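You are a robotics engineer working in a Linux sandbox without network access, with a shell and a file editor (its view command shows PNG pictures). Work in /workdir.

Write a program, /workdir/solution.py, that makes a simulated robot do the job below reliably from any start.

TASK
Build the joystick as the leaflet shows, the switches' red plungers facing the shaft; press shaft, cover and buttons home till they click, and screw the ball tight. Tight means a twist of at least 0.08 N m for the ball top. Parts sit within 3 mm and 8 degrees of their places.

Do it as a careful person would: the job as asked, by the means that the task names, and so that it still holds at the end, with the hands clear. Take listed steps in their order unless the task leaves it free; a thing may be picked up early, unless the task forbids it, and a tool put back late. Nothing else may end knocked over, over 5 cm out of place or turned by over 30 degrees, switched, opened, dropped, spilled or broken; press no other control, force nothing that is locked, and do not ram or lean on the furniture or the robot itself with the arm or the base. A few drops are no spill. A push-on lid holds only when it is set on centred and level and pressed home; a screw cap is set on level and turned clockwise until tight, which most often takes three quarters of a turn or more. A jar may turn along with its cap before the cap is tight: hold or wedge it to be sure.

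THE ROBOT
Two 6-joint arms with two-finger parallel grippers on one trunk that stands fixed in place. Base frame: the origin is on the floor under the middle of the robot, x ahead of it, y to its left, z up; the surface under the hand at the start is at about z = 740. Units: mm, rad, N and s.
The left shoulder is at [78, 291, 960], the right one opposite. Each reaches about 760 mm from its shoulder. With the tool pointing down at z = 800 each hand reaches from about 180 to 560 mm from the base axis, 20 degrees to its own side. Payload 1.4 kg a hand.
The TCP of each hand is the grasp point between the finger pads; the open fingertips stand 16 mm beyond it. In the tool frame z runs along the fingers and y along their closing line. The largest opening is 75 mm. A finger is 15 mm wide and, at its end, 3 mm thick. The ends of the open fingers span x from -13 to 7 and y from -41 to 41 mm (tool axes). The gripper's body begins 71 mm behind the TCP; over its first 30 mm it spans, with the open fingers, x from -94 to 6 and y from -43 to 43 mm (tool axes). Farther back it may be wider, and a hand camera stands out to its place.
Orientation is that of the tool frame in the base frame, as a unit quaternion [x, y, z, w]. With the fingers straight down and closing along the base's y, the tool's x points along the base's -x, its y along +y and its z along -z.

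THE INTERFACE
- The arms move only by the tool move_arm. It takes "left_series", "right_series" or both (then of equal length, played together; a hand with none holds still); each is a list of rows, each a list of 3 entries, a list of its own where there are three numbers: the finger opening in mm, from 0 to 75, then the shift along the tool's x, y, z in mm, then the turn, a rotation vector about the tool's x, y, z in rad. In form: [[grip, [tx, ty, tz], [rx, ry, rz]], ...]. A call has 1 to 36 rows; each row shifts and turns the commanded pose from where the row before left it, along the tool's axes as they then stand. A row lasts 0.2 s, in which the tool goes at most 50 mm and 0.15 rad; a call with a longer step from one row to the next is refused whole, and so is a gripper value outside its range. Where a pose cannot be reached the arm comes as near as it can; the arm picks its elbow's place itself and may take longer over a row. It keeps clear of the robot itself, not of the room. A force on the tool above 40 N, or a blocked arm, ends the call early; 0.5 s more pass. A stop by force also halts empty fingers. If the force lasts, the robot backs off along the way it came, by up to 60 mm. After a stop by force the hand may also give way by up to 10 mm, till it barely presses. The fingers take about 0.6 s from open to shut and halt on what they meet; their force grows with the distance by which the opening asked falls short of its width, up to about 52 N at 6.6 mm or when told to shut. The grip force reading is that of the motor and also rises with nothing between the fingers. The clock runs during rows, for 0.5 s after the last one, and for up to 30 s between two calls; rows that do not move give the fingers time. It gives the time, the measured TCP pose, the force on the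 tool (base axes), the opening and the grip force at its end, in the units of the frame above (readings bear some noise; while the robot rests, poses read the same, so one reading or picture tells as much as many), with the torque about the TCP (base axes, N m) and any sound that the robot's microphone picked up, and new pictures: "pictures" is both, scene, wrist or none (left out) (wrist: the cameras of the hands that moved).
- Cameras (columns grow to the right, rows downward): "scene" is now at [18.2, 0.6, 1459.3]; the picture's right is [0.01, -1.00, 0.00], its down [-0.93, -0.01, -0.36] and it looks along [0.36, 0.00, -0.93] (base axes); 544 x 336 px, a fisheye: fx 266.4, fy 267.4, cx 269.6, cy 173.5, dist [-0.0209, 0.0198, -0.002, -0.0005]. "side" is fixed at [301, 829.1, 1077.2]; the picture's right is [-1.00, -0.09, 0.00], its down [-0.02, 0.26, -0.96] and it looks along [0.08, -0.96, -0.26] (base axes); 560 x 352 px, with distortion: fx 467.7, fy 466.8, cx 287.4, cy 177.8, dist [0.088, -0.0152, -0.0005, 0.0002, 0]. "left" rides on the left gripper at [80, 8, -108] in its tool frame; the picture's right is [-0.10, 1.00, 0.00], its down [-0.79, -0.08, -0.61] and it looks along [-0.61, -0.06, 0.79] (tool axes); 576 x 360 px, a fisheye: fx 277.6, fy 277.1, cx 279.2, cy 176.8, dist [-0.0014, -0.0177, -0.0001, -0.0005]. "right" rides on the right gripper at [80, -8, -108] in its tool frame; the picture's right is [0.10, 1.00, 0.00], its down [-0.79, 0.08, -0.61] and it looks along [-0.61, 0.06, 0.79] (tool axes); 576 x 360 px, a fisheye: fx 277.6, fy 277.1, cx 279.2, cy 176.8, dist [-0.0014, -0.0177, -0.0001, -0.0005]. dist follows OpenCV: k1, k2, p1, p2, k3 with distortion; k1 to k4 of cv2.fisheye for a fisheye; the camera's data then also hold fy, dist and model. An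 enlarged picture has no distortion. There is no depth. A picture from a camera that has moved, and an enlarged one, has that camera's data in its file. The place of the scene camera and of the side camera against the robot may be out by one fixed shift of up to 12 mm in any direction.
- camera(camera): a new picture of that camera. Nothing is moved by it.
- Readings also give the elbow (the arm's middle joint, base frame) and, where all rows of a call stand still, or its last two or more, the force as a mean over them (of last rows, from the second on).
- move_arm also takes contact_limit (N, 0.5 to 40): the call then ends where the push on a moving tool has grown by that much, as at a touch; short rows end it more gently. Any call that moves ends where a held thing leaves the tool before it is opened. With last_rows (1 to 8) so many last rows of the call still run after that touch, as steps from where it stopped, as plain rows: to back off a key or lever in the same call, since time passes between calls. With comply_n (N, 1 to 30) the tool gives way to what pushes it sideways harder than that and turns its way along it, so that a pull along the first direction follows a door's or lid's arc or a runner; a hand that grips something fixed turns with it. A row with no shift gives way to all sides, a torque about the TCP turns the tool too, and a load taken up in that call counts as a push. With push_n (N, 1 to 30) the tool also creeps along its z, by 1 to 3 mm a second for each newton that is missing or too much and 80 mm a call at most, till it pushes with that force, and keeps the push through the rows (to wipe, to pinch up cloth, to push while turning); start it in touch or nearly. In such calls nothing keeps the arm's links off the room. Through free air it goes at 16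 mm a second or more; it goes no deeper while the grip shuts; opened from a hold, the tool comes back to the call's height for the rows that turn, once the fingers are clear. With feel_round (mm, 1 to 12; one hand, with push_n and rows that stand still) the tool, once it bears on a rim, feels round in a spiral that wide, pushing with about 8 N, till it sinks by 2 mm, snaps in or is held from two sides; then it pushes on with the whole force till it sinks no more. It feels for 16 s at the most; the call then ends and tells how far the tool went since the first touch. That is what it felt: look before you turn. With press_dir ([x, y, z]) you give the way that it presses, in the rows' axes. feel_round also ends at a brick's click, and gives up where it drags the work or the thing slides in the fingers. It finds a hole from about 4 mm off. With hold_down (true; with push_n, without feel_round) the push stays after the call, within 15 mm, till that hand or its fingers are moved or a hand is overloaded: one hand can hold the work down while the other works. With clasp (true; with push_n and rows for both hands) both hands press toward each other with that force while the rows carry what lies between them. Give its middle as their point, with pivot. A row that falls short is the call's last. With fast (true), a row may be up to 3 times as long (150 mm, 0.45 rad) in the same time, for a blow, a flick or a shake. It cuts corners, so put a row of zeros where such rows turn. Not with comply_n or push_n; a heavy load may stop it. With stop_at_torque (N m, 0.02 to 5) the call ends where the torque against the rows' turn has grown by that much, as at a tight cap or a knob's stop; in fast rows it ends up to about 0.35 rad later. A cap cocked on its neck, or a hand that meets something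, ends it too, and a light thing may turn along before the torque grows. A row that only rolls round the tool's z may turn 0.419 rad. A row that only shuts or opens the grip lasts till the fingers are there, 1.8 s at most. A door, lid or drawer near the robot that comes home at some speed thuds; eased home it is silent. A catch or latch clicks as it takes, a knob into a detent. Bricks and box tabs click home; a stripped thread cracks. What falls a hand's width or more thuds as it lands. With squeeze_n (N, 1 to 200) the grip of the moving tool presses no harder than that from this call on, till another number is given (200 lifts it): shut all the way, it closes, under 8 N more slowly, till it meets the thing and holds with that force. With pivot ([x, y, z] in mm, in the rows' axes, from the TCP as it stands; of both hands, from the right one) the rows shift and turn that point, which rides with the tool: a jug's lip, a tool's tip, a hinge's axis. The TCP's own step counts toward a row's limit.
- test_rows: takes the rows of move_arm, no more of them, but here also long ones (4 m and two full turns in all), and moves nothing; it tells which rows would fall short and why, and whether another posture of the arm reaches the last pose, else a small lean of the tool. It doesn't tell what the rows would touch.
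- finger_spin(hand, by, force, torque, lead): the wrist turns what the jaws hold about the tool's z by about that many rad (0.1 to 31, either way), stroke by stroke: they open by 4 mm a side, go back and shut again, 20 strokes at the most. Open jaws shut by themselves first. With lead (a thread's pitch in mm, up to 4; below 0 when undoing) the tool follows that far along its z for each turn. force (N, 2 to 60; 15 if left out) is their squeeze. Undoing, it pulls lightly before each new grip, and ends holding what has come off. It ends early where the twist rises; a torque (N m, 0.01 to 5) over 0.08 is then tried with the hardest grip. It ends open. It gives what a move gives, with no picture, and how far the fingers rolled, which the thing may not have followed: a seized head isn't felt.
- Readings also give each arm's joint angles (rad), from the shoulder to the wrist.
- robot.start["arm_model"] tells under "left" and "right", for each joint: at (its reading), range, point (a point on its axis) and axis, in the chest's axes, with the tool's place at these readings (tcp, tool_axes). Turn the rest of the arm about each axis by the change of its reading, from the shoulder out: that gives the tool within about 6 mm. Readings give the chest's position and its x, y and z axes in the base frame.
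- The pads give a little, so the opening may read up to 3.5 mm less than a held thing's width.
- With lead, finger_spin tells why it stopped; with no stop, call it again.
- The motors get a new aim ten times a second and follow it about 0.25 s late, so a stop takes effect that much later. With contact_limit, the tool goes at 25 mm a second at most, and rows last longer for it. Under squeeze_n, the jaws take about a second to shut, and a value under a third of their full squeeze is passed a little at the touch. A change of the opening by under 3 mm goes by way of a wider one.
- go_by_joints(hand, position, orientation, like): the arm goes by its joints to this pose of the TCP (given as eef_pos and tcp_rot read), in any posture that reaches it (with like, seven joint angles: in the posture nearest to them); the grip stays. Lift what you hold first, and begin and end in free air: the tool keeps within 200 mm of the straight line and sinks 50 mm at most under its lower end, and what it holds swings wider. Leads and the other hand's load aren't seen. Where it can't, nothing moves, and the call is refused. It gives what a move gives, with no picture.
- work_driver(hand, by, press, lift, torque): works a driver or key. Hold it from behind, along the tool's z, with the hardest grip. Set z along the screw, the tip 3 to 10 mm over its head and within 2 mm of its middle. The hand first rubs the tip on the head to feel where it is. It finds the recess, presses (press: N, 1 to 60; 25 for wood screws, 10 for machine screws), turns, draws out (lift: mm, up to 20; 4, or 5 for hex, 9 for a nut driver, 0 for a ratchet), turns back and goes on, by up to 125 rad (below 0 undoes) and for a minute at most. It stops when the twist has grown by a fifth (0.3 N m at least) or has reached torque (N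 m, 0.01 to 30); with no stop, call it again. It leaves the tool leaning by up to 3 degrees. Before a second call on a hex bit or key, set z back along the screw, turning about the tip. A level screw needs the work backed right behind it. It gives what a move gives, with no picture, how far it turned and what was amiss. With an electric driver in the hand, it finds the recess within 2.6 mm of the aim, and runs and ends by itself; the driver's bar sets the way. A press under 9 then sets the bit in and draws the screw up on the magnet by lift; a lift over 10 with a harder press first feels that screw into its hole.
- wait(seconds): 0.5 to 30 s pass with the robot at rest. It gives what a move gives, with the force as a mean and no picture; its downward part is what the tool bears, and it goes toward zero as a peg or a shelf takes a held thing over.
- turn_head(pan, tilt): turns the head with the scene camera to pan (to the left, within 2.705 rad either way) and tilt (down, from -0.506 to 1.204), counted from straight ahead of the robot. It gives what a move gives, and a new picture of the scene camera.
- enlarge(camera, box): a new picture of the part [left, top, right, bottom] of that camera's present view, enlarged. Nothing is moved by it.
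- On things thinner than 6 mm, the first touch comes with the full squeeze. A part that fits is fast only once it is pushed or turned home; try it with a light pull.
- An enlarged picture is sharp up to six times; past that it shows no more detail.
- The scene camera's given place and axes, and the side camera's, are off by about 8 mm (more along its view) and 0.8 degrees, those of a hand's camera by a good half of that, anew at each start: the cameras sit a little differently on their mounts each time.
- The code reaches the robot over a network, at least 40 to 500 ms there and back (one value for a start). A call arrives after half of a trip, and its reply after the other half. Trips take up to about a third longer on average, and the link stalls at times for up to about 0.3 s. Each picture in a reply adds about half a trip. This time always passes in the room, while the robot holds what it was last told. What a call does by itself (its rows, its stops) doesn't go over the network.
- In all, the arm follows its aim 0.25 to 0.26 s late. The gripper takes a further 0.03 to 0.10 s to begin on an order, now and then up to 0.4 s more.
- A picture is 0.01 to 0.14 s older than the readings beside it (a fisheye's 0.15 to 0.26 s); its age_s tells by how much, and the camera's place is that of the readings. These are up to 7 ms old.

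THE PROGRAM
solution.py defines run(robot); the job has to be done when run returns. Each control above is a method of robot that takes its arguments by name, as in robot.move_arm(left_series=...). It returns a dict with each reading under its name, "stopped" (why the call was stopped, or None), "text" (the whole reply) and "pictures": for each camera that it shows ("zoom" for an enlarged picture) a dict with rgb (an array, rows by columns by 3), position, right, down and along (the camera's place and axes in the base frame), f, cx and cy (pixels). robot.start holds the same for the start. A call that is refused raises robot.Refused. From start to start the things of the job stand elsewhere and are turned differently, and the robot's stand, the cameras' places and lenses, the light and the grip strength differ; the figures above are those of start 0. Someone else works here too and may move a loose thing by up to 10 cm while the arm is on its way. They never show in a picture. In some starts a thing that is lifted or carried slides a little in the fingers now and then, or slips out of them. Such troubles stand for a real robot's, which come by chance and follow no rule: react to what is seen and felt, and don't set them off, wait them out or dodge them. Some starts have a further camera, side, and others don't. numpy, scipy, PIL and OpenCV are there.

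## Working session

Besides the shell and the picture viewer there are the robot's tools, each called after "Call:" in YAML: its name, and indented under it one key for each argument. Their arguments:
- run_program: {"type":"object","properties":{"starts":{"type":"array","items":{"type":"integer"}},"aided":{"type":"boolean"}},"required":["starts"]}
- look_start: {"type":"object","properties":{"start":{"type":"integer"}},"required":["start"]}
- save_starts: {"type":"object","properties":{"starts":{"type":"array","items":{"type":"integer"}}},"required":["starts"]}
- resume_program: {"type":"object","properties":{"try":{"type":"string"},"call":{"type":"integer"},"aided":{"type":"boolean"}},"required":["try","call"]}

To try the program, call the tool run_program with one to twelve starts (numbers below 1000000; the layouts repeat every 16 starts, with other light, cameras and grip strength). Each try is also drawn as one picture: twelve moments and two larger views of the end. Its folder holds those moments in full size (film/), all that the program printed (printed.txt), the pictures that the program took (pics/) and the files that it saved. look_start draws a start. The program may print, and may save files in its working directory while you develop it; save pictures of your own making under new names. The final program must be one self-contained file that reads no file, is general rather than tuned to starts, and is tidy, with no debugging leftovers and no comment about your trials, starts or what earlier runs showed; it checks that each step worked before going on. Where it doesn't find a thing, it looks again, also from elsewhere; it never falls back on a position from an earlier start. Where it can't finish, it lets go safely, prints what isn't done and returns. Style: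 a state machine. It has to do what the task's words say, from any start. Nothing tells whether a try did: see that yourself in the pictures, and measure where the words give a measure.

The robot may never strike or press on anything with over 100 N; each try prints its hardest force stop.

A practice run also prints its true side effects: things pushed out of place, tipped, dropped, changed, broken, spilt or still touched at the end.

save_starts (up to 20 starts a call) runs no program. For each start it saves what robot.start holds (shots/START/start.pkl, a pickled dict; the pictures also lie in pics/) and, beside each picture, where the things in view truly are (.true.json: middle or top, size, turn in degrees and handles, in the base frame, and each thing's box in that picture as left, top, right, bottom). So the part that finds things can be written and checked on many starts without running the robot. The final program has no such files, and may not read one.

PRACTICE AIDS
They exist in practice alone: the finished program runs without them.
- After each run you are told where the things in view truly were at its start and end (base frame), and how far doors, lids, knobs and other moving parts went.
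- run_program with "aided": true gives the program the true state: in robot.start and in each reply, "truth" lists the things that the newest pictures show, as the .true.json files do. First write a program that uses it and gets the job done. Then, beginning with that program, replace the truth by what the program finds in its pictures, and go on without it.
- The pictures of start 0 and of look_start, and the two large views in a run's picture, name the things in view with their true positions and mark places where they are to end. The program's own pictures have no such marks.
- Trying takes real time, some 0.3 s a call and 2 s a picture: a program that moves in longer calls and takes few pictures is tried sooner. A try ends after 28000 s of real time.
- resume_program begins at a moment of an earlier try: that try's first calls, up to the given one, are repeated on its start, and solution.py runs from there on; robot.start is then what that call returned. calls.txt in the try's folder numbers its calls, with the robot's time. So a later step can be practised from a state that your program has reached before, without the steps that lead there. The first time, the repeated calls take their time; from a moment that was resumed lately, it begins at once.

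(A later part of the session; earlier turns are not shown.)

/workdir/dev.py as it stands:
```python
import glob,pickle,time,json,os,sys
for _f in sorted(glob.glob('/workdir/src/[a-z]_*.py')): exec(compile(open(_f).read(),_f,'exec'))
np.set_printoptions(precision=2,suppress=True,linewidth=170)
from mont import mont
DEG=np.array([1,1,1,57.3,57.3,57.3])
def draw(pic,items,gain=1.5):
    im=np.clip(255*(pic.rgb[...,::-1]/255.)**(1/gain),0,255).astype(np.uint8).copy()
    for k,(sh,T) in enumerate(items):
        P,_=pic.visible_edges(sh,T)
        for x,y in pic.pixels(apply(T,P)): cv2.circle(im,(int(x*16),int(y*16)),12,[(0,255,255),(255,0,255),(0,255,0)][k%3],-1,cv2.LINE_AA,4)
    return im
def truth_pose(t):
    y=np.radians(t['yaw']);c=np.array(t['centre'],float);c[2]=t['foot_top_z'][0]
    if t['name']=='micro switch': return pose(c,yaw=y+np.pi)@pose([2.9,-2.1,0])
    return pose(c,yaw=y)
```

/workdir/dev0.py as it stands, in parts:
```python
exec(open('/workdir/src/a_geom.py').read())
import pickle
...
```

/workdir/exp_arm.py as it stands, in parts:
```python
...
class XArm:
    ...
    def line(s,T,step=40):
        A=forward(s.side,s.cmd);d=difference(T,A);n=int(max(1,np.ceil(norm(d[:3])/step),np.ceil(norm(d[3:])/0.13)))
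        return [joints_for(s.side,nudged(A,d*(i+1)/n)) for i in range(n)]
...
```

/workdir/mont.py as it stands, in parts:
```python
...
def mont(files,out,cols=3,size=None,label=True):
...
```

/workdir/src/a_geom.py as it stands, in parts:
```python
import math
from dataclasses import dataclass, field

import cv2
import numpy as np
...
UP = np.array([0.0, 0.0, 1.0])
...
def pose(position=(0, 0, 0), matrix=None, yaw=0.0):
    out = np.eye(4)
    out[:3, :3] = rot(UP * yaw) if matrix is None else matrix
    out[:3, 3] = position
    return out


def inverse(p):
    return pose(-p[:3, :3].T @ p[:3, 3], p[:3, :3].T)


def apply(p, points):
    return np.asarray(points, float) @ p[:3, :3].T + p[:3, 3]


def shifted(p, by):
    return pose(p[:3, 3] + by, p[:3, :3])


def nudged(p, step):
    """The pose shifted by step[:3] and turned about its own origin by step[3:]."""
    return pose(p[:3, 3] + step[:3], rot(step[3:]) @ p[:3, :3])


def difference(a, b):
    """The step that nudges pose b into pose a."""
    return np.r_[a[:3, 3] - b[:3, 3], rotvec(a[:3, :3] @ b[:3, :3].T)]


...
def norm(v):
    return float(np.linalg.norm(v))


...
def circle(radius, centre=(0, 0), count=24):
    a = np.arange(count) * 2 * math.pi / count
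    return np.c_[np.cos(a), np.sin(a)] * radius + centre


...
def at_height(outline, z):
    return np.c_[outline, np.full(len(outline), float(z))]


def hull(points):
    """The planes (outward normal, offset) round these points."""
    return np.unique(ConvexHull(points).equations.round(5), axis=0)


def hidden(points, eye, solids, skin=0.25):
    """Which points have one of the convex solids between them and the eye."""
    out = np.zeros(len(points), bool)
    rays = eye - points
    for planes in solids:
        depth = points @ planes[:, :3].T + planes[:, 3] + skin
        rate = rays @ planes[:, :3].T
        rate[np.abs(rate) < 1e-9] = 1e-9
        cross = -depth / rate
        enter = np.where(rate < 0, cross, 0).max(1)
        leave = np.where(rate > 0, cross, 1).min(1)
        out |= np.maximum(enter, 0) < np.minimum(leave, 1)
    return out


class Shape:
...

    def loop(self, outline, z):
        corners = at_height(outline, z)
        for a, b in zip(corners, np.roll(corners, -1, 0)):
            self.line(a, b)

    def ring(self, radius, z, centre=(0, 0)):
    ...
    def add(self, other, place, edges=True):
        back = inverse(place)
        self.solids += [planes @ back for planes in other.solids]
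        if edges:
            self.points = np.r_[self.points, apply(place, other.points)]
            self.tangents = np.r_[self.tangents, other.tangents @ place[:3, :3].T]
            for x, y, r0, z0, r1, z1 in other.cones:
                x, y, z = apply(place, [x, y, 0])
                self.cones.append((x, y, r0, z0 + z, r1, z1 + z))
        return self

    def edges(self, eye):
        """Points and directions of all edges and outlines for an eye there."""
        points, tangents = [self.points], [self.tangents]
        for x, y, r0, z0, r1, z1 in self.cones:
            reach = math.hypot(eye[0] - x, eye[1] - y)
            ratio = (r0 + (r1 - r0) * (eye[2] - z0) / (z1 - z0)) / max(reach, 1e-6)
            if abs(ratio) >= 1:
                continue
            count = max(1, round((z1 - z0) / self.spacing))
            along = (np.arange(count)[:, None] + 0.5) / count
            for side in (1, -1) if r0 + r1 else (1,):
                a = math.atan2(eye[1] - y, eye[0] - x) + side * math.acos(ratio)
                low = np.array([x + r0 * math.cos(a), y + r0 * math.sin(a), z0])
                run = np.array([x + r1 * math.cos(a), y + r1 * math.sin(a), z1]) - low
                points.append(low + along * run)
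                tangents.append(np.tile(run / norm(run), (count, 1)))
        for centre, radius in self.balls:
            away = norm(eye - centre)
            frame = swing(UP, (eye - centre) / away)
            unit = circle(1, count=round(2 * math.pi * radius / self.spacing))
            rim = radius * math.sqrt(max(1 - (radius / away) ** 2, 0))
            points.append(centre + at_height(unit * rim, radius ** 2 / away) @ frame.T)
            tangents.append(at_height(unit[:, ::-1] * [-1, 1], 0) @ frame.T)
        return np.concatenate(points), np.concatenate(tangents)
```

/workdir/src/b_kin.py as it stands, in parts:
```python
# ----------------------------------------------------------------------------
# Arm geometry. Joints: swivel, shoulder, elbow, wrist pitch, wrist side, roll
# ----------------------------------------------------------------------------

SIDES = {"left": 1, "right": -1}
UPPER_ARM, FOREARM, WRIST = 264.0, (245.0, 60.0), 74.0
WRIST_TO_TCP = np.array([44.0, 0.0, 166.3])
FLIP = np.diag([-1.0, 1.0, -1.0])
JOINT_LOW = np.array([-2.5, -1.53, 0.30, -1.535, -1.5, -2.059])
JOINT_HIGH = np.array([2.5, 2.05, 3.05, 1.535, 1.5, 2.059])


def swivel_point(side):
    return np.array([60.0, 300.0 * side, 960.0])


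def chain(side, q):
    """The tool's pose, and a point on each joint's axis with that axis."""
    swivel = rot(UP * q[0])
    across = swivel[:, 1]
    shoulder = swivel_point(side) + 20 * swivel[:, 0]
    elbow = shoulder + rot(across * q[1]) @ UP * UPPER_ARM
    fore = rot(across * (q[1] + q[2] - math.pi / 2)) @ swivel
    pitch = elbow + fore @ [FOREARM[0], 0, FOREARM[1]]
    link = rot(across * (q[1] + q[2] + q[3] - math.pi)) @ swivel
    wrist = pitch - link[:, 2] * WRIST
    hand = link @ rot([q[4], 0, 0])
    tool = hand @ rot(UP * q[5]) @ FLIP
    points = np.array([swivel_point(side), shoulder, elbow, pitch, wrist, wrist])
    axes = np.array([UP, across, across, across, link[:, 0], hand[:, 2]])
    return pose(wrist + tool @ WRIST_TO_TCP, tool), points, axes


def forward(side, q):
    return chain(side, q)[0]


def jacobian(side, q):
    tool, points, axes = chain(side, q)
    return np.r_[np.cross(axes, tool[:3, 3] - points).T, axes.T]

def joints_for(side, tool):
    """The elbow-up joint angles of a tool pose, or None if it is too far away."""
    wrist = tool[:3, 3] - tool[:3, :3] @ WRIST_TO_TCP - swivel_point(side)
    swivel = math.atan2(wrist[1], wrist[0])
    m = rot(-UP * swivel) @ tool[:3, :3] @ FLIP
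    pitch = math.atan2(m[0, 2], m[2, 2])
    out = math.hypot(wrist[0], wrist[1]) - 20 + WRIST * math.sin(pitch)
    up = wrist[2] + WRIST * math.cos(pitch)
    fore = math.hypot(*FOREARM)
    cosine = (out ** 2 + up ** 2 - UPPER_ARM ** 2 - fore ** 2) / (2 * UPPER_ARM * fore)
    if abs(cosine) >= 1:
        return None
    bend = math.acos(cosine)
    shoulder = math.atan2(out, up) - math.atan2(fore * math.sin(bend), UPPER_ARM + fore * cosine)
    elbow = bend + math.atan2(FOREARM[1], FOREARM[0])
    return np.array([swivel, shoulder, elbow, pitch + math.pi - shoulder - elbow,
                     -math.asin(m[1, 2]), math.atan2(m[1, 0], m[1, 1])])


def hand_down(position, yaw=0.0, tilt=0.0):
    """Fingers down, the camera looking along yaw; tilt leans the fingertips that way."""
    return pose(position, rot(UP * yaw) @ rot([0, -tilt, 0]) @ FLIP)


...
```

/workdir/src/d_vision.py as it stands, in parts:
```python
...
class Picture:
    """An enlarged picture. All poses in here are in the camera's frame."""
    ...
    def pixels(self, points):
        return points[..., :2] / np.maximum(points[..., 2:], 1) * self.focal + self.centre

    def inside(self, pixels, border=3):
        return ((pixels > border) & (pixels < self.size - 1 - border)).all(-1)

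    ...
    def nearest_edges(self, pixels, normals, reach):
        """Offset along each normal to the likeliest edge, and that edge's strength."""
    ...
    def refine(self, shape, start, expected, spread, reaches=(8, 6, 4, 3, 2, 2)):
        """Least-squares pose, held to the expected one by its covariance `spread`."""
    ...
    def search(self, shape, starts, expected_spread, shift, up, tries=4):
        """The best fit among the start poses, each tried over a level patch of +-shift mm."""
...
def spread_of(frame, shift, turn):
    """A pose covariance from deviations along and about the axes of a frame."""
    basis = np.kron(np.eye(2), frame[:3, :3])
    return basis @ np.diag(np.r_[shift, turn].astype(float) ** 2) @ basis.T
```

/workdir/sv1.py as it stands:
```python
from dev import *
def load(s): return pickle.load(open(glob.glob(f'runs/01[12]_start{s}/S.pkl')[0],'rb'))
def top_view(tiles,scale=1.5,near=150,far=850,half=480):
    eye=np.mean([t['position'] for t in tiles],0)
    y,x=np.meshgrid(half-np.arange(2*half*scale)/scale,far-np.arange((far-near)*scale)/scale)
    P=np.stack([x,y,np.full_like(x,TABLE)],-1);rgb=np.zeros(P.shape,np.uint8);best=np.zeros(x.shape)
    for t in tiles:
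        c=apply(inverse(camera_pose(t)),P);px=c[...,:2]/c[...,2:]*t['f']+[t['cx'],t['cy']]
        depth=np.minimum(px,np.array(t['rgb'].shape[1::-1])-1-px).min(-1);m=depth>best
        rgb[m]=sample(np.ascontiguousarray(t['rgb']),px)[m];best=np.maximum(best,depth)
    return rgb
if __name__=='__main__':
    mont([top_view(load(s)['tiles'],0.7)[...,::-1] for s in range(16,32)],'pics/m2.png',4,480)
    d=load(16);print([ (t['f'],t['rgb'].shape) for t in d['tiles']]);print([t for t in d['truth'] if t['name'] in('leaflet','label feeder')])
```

Call:
run_program:
  starts: [40]

```text
start 40: the program crashed; ended at 45 s after 24 calls; force stops 0; side effects: none; picture: runs/014_start40/film.png
truly, at the start (base frame, mm): joystick base middle [429.0, 2.0, 756.0], turned -85.0 degrees; micro switch middle [326.0, 1.0, 745.0], turned 117.0 degrees; micro switch middle [291.0, -123.0, 745.0], turned -107.0 degrees; micro switch middle [293.0, -184.0, 745.0], turned -25.0 degrees; micro switch middle [562.0, -68.0, 745.0], turned -127.0 degrees; actuator ring middle [579.0, -238.0, 746.0], turned -102.0 degrees; dust sleeve middle [298.0, 79.0, 756.0], turned -128.0 degrees; steel shaft middle [485.0, -167.0, 791.0], turned -74.0 degrees; joystick cover middle [471.0, 155.0, 764.0], turned 19.0 degrees; fire button middle [361.0, -124.0, 754.0], turned -71.0 degrees; fire button middle [336.0, 186.0, 754.0], turned -76.0 degrees; ball top middle [583.0, 20.0, 757.0], turned 131.0 degrees; address label middle [513.0, 335.0, 815.0], turned -90.0 degrees; parts holder middle [492.0, -193.0, 748.0], turned -74.0 degrees; label feeder middle [557.0, 335.0, 777.0], turned -90.0 degrees; brown mailer right inner wall middle [374.0, 456.0, 741.0], turned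 to 0.0 degrees (shut 90.0, open 0.0)
truly, at the end (base frame, mm): joystick base middle [429.0, 2.0, 756.0], turned -85.0 degrees; micro switch middle [326.0, 1.0, 745.0], turned 117.0 degrees; micro switch middle [291.0, -123.0, 745.0], turned -107.0 degrees; micro switch middle [293.0, -184.0, 745.0], turned -25.0 degrees; micro switch middle [562.0, -68.0, 745.0], turned -127.0 degrees; actuator ring middle [579.0, -238.0, 746.0], turned -102.0 degrees; dust sleeve middle [298.0, 79.0, 756.0], turned -128.0 degrees; steel shaft middle [485.0, -167.0, 791.0], turned -74.0 degrees; joystick cover middle [471.0, 155.0, 764.0], turned 19.0 degrees; fire button middle [361.0, -124.0, 754.0], turned -71.0 degrees; fire button middle [336.0, 186.0, 754.0], turned -76.0 degrees; ball top middle [583.0, 20.0, 757.0], turned 131.0 degrees; parts holder middle [492.0, -193.0, 748.0], turned -74.0 degrees; address label middle [513.0, 335.0, 815.0], turned -90.0 degrees; leaflet middle [734.0, -17.0, 873.0], turned -87.0 degrees; label feeder middle [557.0, 335.0, 777.0], turned -90.0 degrees
truly, parts that move: brown mailer right inner wall turns from 90 (shut) to 0 (open) degrees: 0 at the start, 0 to 0 on the way, 0 at the end
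[ 0.    0.73  2.67 -3.4   0.    0.  ]
fast first [ 0.4  -1.21  3.23] rms rest [1.09 1.51 1.32] bias [ 6. 14. 12. -4.  6.  7.] descent [-0.92  0.82 -5.95]
ramp first [ 0.09 -1.04  3.32] rms rest [1.06 0.92 1.97] bias [ 6. 12. 11. -5.  8.  7.] descent [-0.47  1.31 -7.27]
slow first [ 0.9  -1.78  5.42] rms rest [1.56 0.63 2.05] bias [ 5. 16.  1. -1.  9.  6.] descent [-0.29  0.34 -7.21]
Traceback (most recent call last):
  File "solution.py", line 313, in run
    a.play([q+bias-amp*k for k in prof]);e=q-a.q;J=jacobian(1,q)[:3];E.append(J@e);bias=bias+e*(1 if i==0 else 0.5)
    ~~~~~~^^^^^^^^^^^^^^^^^^^^^^^^^^^^^^
  File "solution.py", line 286, in play
    r=s.r.move_arm(**{s.h+'_series':rows},**kw);s.cmd=np.array(qs[-1]);s.q=read_joints(s.h,r);s.last=r
Refused: row 3 steps farther than a row can; nothing moved
```

```bash
cd /workdir && cat runs/014*/printed.txt
```

```text
[ 0.    0.73  2.67 -3.4   0.    0.  ]
fast first [ 0.4  -1.21  3.23] rms rest [1.09 1.51 1.32] bias [ 6. 14. 12. -4.  6.  7.] descent [-0.92  0.82 -5.95]
ramp first [ 0.09 -1.04  3.32] rms rest [1.06 0.92 1.97] bias [ 6. 12. 11. -5.  8.  7.] descent [-0.47  1.31 -7.27]
slow first [ 0.9  -1.78  5.42] rms rest [1.56 0.63 2.05] bias [ 5. 16.  1. -1.  9.  6.] descent [-0.29  0.34 -7.21]
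Traceback (most recent call last):
  File "solution.py", line 313, in run
    a.play([q+bias-amp*k for k in prof]);e=q-a.q;J=jacobian(1,q)[:3];E.append(J@e);bias=bias+e*(1 if i==0 else 0.5)
    ~~~~~~^^^^^^^^^^^^^^^^^^^^^^^^^^^^^^
  File "solution.py", line 286, in play
    r=s.r.move_arm(**{s.h+'_series':rows},**kw);s.cmd=np.array(qs[-1]);s.q=read_joints(s.h,r);s.last=r
Refused: row 3 steps farther than a row can; nothing moved
```

```bash
cd /workdir
cat > an6.py <<'EOF'
from sv1 import *
ims=[]
for s in range(16,32):
    d=load(s)
    for h in SIDES: ims.append(d[h][(s+(h=='left'))%2][0]['rgb'][...,::-1])
    print(s,[x[2] for h in SIDES for x in d[h]],end='; ')
mont(ims,'pics/m2.png',8,200)
EOF
python3 an6.py
```

```text
16 [75.1, 35.9, 75.0, 36.0]; 17 [74.8, 35.9, 74.9, 36.1]; 18 [75.1, 35.9, 75.0, 35.9]; 19 [75.0, 35.8, 75.0, 36.2]; 20 [74.9, 36.0, 75.0, 35.8]; 21 [75.1, 35.8, 75.2, 35.9]; 22 [74.8, 36.1, 74.9, 36.1]; 23 [75.0, 35.9, 75.0, 35.9]; 24 [75.1, 35.7, 74.9, 35.8]; 25 [74.9, 35.9, 74.8, 35.9]; 26 [74.9, 36.2, 75.0, 36.1]; 27 [75.1, 36.0, 74.8, 36.1]; 28 [75.2, 36.0, 74.9, 36.1]; 29 [75.0, 36.3, 75.0, 35.9]; 30 [75.2, 35.8, 74.8, 36.0]; 31 [75.2, 36.0, 75.0, 35.9]; 
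```

View /workdir/pics/m2.png

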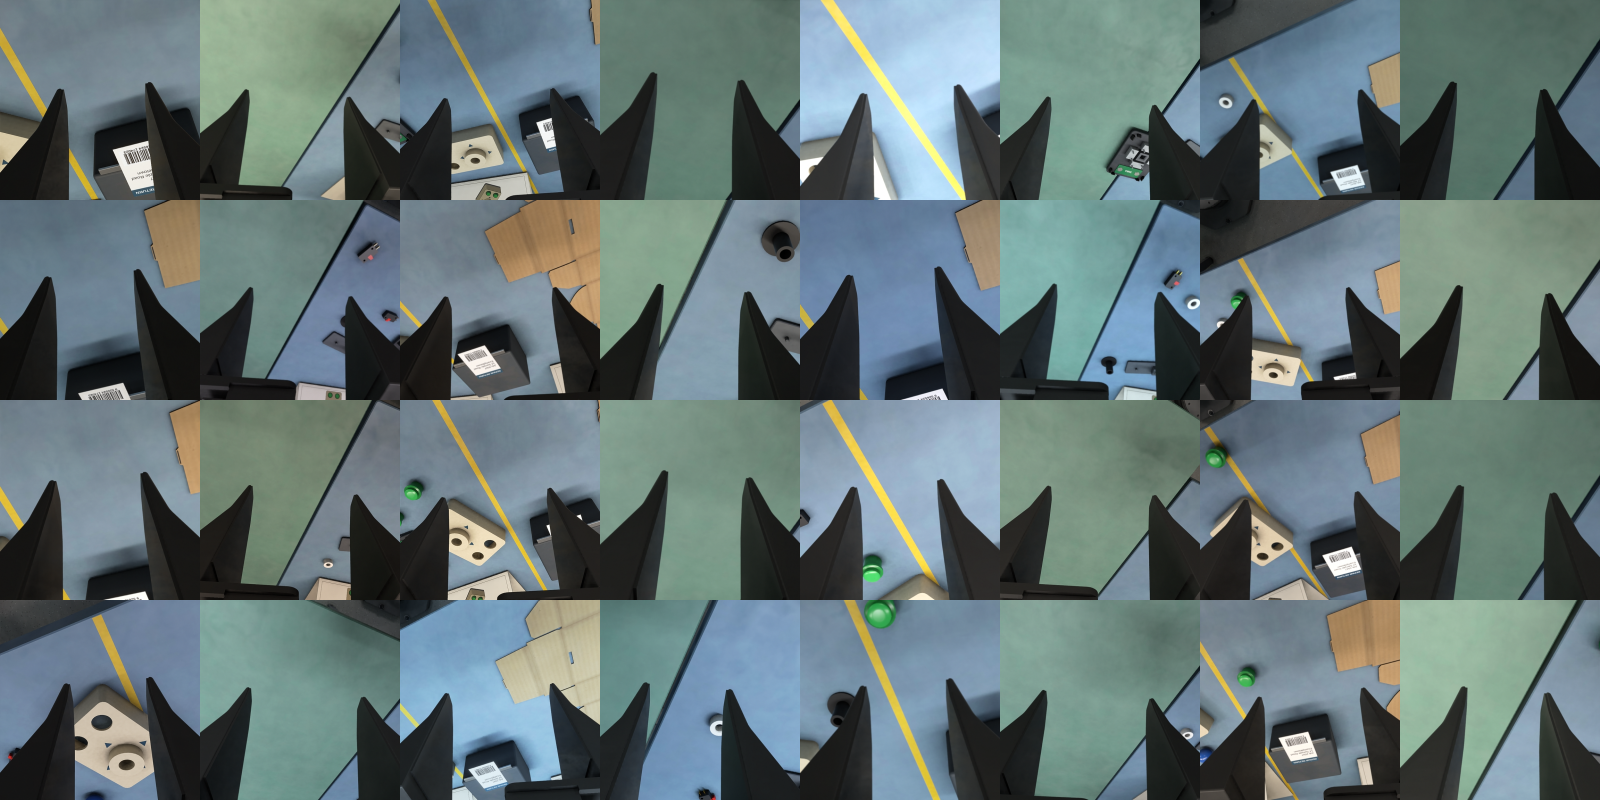

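```bash
cd /workdir && cat > cal9.py <<'EOF'
from sv1 import *
from scipy.optimize import least_squares
from scipy.sparse import lil_matrix
P0=dict(xf=5.3,fs=0.05,t14=3.0,t7=6.3,zk=-14.3,t45=17.6,i3=0.04,i37=2.6,b16=-5.,b37=-55.,zc=15.3,ot=0.)
def lines(p,gap):
    out=[];xf=lambda z:p['xf']+p['fs']*(16-z)
    for s in(1,-1):
        f=lambda x,y,z:[x,s*(gap/2+y),z];b3=p['b16']+(p['b37']-p['b16'])*13/53
        out+=[(14,f(xf(13),p['t14'],13),f(xf(p['zk']),p['t7'],p['zk'])),(10,f(xf(p['zk']),p['t7'],p['zk']),f(xf(-30),p['t7']+(p['t45']-p['t7'])*(p['zk']+30)/(p['zk']+45),-30)),
              (4,f(xf(15),.6,15.3),f(xf(15),2.2,15.3)),
              (8,f(3,0,p['zc']),f(p['b16']+1,0,p['zc'])),(8,f(p['b16']-1,0,15),f(b3,p['i3'],3)),(10,f(b3,p['i3'],3),f((b3+p['b37'])/2,(p['i3']+p['i37'])/2,-17))]
    return out
def shape(p,gap):
    s=Shape(1)
    for n,a,b in lines(p,gap): s.spacing=norm(np.subtract(a,b))/n;s.line(a,b)
    return s
V=[];D=[];t0=time.time()
for s in range(16,32):
    d=load(s)
    for h in SIDES:
        fs=[]
        for z,q,_,gap in d[h]:
            p=Picture(z);T=inverse(p.read)@forward(SIDES[h],q);ray=T[:3,3]/norm(T[:3,3])
            if not fs: f=p.search(shape(P0,gap),[shifted(T,ray*k) for k in range(-12,13,3)],spread_of(T,[4]*3,[.005]*3),12,ray);E=inverse(T)@f.pose
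            else: f=p.refine(shape(P0,gap),T@E,T@E,spread_of(T,[1]*3,[.005]*3))
            fs.append((round(f.score,2),difference(inverse(T)@f.pose,np.eye(4))*DEG));V.append((p,T,gap,len(D)))
        D.append(fs[0][1]/DEG)
        if min(f[0] for f in fs)<0.6: print(s,h,fs)
print(time.time()-t0,np.mean(D,0)*DEG,np.std(D,0)*DEG)
keys=[k for k in P0 if k!='ot'];n=len(keys);x0=np.r_[[P0[k] for k in keys],np.zeros(6*len(D))];x=np.r_[x0[:n],np.ravel(D)]
sd=np.r_[[{'fs':.03}.get(k,3) for k in keys],np.tile([3.5,3.5,3.5,.005,.005,.005],len(D))]
def proj(x):
    par=dict(zip(keys,x));sh={g:shape(par,g) for g in(75,36)};out=[]
    for p,T,g,i in V:
        W=T@nudged(np.eye(4),x[n+6*i:n+6*i+6]);out.append((p.pixels(apply(W,sh[g].points)),p.pixels(apply(W,sh[g].points+.1*sh[g].tangents))))
    return out
for reach in(5,3,2):
    tg=[]
    for (p,*_),(a,b) in zip(V,proj(x)):
        r=(b-a)/np.linalg.norm(b-a,axis=1,keepdims=True);nn=r[:,::-1]*[-1,1];o,st=p.nearest_edges(a,nn,reach);tg.append((a+nn*o[:,None],nn,(st>0.15)*p.inside(a)))
    def res(x): return np.r_[np.concatenate([((a-t)*nn).sum(1)*w for (a,_),(t,nn,w) in zip(proj(x),tg)]),(x-x0)/sd*0.7]
    m=len(tg[0][0]);S=lil_matrix((m*len(V)+len(x),len(x)))
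    S[:m*len(V),:n]=1
    for k,v in enumerate(V): S[k*m:k*m+m,n+6*v[3]:n+6*v[3]+6]=1
    S[m*len(V):].setdiag(1)
    for k in range(len(x)): S[m*len(V)+k,k]=1
    for it in range(3):
        from scipy.optimize._numdiff import approx_derivative
        r=res(x);J=approx_derivative(res,x,method='2-point',sparsity=S).toarray();w=1/(1+(r/(reach/3))**2);w[m*len(V):]=1
        x=x-np.linalg.solve(J.T@(J*w[:,None]),J.T@(w*r))
print({k:round(float(v),3) for k,v in zip(keys,x)},np.median(np.abs(r[r!=0])));D=x[n:].reshape(-1,6);print(D.mean(0)*DEG,D.std(0)*DEG)
print(r[:m*len(V)].reshape(-1,m).mean(0))
pickle.dump((dict(zip(keys,x)),D),open('cal9.pkl','wb'))
EOF
time python3 cal9.py
```

```text
21 left [(0.98, array([ 1.7 ,  0.62, -2.7 ,  0.08, -0.38,  0.07])), (0.55, array([ 2.11,  0.42, -2.46,  0.16, -0.43,  0.07]))]
29.057714462280273 [-0.07  0.62 -0.26  0.02 -0.29 -0.06] [3.04 3.01 4.82 0.25 0.1  0.2 ]
{'xf': 4.863, 'fs': 0.005, 't14': 3.177, 't7': 7.547, 'zk': -11.998, 't45': 21.146, 'i3': -0.079, 'i37': 2.122, 'b16': -5.089, 'b37': -52.919, 'zc': 15.302} 0.33748209827565473
[ 0.05  0.51 -0.34 -0.02 -0.01 -0.24] [3.14 2.98 4.84 0.37 0.25 0.47]
[ 0.08  0.07  0.07  0.06  0.01  0.    0.03  0.08  0.09  0.01  0.04  0.12 -0.03  0.28  0.27  0.04  0.19  0.13  0.13  0.15  0.18  0.18  0.16  0.12 -0.72 -0.32  0.32  0.37
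  0.17  0.19  0.17  0.18  0.14  0.11  0.1   0.09  0.02 -0.02  0.03 -0.01  0.06  0.08  0.09  0.13 -0.1  -0.23 -0.15 -0.2  -0.19 -0.12 -0.07 -0.08 -0.05 -0.01 -0.11 -0.09
 -0.07 -0.03 -0.01  0.01  0.03  0.06  0.07  0.08  0.1   0.11  0.09 -0.11 -0.18  0.   -0.   -0.03 -0.02 -0.04 -0.03 -0.12 -0.09 -0.01  0.62 -0.   -0.51 -0.63  0.08  0.1
  0.11  0.12  0.11  0.14  0.13  0.13  0.05  0.04 -0.01 -0.05 -0.11 -0.13 -0.21 -0.23 -0.03  0.13  0.1   0.08  0.08 -0.05 -0.07 -0.15 -0.12 -0.19]
real	0m35.569s
user	0m26.415s
sys	0m8.471s
```

```bash
cd /workdir
python3 - <<'EOF'
import re
s=open('src/a_geom.py').read()
s=s.replace("import math\nfrom dataclasses import dataclass, field\n","import math\nfrom dataclasses import dataclass, field\nfrom functools import cached_property, lru_cache\n")
s=s.replace('''def inverse(p):
    return pose(-p[:3, :3].T @ p[:3, 3], p[:3, :3].T)
''','''def inverse(p):
    return np.linalg.inv(p)
''')
s=s.replace('''def shifted(p, by):
    return pose(p[:3, 3] + by, p[:3, :3])
''','''def shifted(p, by):
    out = np.array(p)
    out[..., :3, 3] += by
    return out
''')
s=s.replace('''def hidden(points''','''def outside(points, solids):
    """How far each point is outside the nearest of the convex solids."""
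    return np.min([(points @ planes[:, :3].T + planes[:, 3]).max(1) for planes in solids], 0)


def placed(solids, place):
    back = inverse(place)
    return [planes @ back for planes in solids]


def hidden(points''')
s=s.replace('''    def loop(self, outline, z):
        corners = at_height(outline, z)
        for a, b in zip(corners, np.roll(corners, -1, 0)):
            self.line(a, b)
''','''    def lines(self, corners):
        for a, b in zip(corners, corners[1:]):
            self.line(a, b)

    def loop(self, outline, z):
        self.lines(at_height(np.r_[outline, outline[:1]], z))
''')
s=s.replace('''        back = inverse(place)
        self.solids += [planes @ back for planes in other.solids]
''','''        self.solids += placed(other.solids, place)
''')
s=s.replace('''                self.cones.append((x, y, r0, z0 + z, r1, z1 + z))
        return self
''','''                self.cones.append((x, y, r0, z0 + z, r1, z1 + z))
            self.balls += [(apply(place, centre), radius) for centre, radius in other.balls]
        return self

    @cached_property
    def skin(self):
        """Points spread over the surface, for keeping clear of it."""
        rim = np.concatenate([self.edges(eye)[0] for eye in np.r_[np.eye(3), -np.eye(3)] * 1e3])
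        step = float(np.clip(np.ptp(rim, axis=0).max() / 30, 3, 14))
        grid = np.mgrid[tuple(slice(a, b + step, step) for a, b in zip(rim.min(0), rim.max(0)))]
        grid = grid.reshape(3, -1).T
        points = [rim]
        for planes in self.solids:
            depths = grid @ planes[:, :3].T + planes[:, 3]
            depth, normals = depths.max(1), planes[depths.argmax(1), :3]
            near = np.abs(depth) <= step / 2
            points.append(grid[near] - depth[near, None] * normals[near])
        points = np.concatenate(points)
        return points[np.unique((points / step).round(), axis=0, return_index=True)[1]]

    @cached_property
    def envelope(self):
        """A convex solid of few faces round the whole shape."""
        normals = np.r_[at_height(circle(1, count=12), 0), [UP, -UP]]
        return np.c_[normals, -(self.skin @ normals.T).max(0)]
''')
open('src/a_geom.py','w').write(s)

s=open('src/b_kin.py').read()
a=s.index('def joints_for');b=s.index('def hand_down')
s=s[:a]+'''def joints_for(side, tool):
    """The elbow-up joint angles of tool poses; NaN for those that are too far away."""
    wrist = tool[..., :3, 3] - tool[..., :3, :3] @ WRIST_TO_TCP - swivel_point(side)
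    x, y, z = np.moveaxis(wrist, -1, 0)
    swivel = np.arctan2(y, x)
    m = np.moveaxis(tool[..., :3, :3] @ FLIP, (-2, -1), (0, 1))
    ahead = np.cos(swivel) * m[0] + np.sin(swivel) * m[1]
    across = np.cos(swivel) * m[1] - np.sin(swivel) * m[0]
    pitch = np.arctan2(ahead[2], m[2, 2])
    out = np.hypot(x, y) - 20 + WRIST * np.sin(pitch)
    up = z + WRIST * np.cos(pitch)
    fore = math.hypot(*FOREARM)
    cosine = (out ** 2 + up ** 2 - UPPER_ARM ** 2 - fore ** 2) / (2 * UPPER_ARM * fore)
    bend = np.arccos(np.where(np.abs(cosine) < 1, cosine, np.nan))
    shoulder = np.arctan2(out, up) - np.arctan2(fore * np.sin(bend), UPPER_ARM + fore * cosine)
    elbow = bend + math.atan2(FOREARM[1], FOREARM[0])
    return np.stack([swivel, shoulder, elbow, pitch + math.pi - shoulder - elbow,
                     -np.arcsin(np.clip(across[2], -1, 1)), np.arctan2(across[0], across[1])], -1)


'''+s[b:]
s=s.replace('''JOINT_LOW = np.array([-2.5, -1.53, 0.30, -1.535, -1.5, -2.059])
JOINT_HIGH = np.array([2.5, 2.05, 3.05, 1.535, 1.5, 2.059])
''','''JOINT_LOW = np.array([-1.6, -1.0, 0.45, -1.535, -1.5, -2.059])
JOINT_HIGH = np.array([1.6, 2.05, 3.0, 1.535, 1.5, 2.059])
STIFFNESS = np.array([80.0, 80.0, 80.0, 10.0, 10.0, 10.0]) * 1000  # N mm per rad
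FRICTION = np.array([6, 14, 11, 8, 9, 7]) * 1e-3  # rad by which a joint trails its aim
''')
s+='''

# ----------------------------------------------------------------------------
# The gripper, in the tool frame
# ----------------------------------------------------------------------------

TIP = 16.0
PAD = np.array([-0.5, 0.0, 10.3])
# Sections through a finger: z, its back edge's x, its inner and its outer face's y.
FINGER = [(TIP, -5.5, 0, 2.8), (-12, -31, 0.7, 7.6), (-37, -54, 2.1, 18), (-52, -98, 3, 26),
          (-71, -98, 3, 26)]


def box(xs, ys, zs):
    return hull(np.array([[x, y, z] for x in xs for y in ys for z in zs], float))


@lru_cache
def gripper_solids(gap):
    solids = [box((-98, 8), (-46, 46), (-57, -112)), box((-80, -8), (-36, 36), (-112, -280)),
              box((-10, 108), (-24, 24), (-100, -145))]
    for side in (1, -1):
        for pair in zip(FINGER, FINGER[1:]):
            solids.append(hull([[x, side * (gap / 2 + y), z] for z, back, *faces in pair
                                for x in (back, 5.3) for y in faces]))
    return solids


def finger_outline(gap):
    """The edges of the fingers that the hand's own camera sees against the table."""
    shape = Shape(1.0)
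    for side in (1, -1):
        for corners in ([(4.88, 3.18, 13), (5.0, 7.55, -12), (5.1, 14.96, -30)],
                        [(4.87, 0.6, 15.3), (4.87, 2.2, 15.3)], [(3, 0, 15.3), (-4.1, 0, 15.3)],
                        [(-6.1, 0, 15), (-16.8, -0.08, 3), (-34.9, 1.02, -17)]):
            shape.spacing = max(0.4, norm(np.subtract(corners[0], corners[1])) / 14)
            shape.lines([(x, side * (gap / 2 + y), z) for x, y, z in corners])
    return shape
'''
open('src/b_kin.py','w').write(s)
EOF
cat > an7.py <<'EOF'
from sv1 import *
# colour statistics and leaflet / feeder geometry
for s in(16,18,19,22,27,29):
    d=load(s);im=top_view(d['tiles'],1.4);eye=np.array(d['tiles'][0]['position'])
    L=np.log(cv2.GaussianBlur(im,(0,0),1.).astype(np.float32)+8);L-=np.median(L[300:800,350:1000].reshape(-1,3),0)
    u=L[...,0]-L[...,2];v=L[...,1]-(L[...,0]+L[...,2])/2;w=L[...,1]
    light=(w>0.05)&(u>0.2)&(u<1.1)&(abs(v)<0.17);M=np.zeros(im.shape,np.uint8)
    M[(abs(u)<.16)&(abs(v)<.1)&(abs(w)<.6)]=(120,60,0);M[light]=255;M[(v>.4)&(u<.8)]=(0,255,0);M[u<-.5]=(255,120,0);M[(w<-.3)&(u>.12)&(abs(v)<.2)]=(110,110,110);M[(u>.8)&(v<-.12)]=(0,0,255)
    cv2.imwrite(f'pics/c{s}.png',M)
mont([f'pics/c{s}.png' for s in(16,18,19,22,27,29)],'pics/m2.png',3,600)
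d=load(21);cv2.imwrite('pics/m3.png',top_view(d['tiles'],1.0,400,950,560)[:,:800,::-1])
EOF
python3 an7.py
```

```text
(no output)
```

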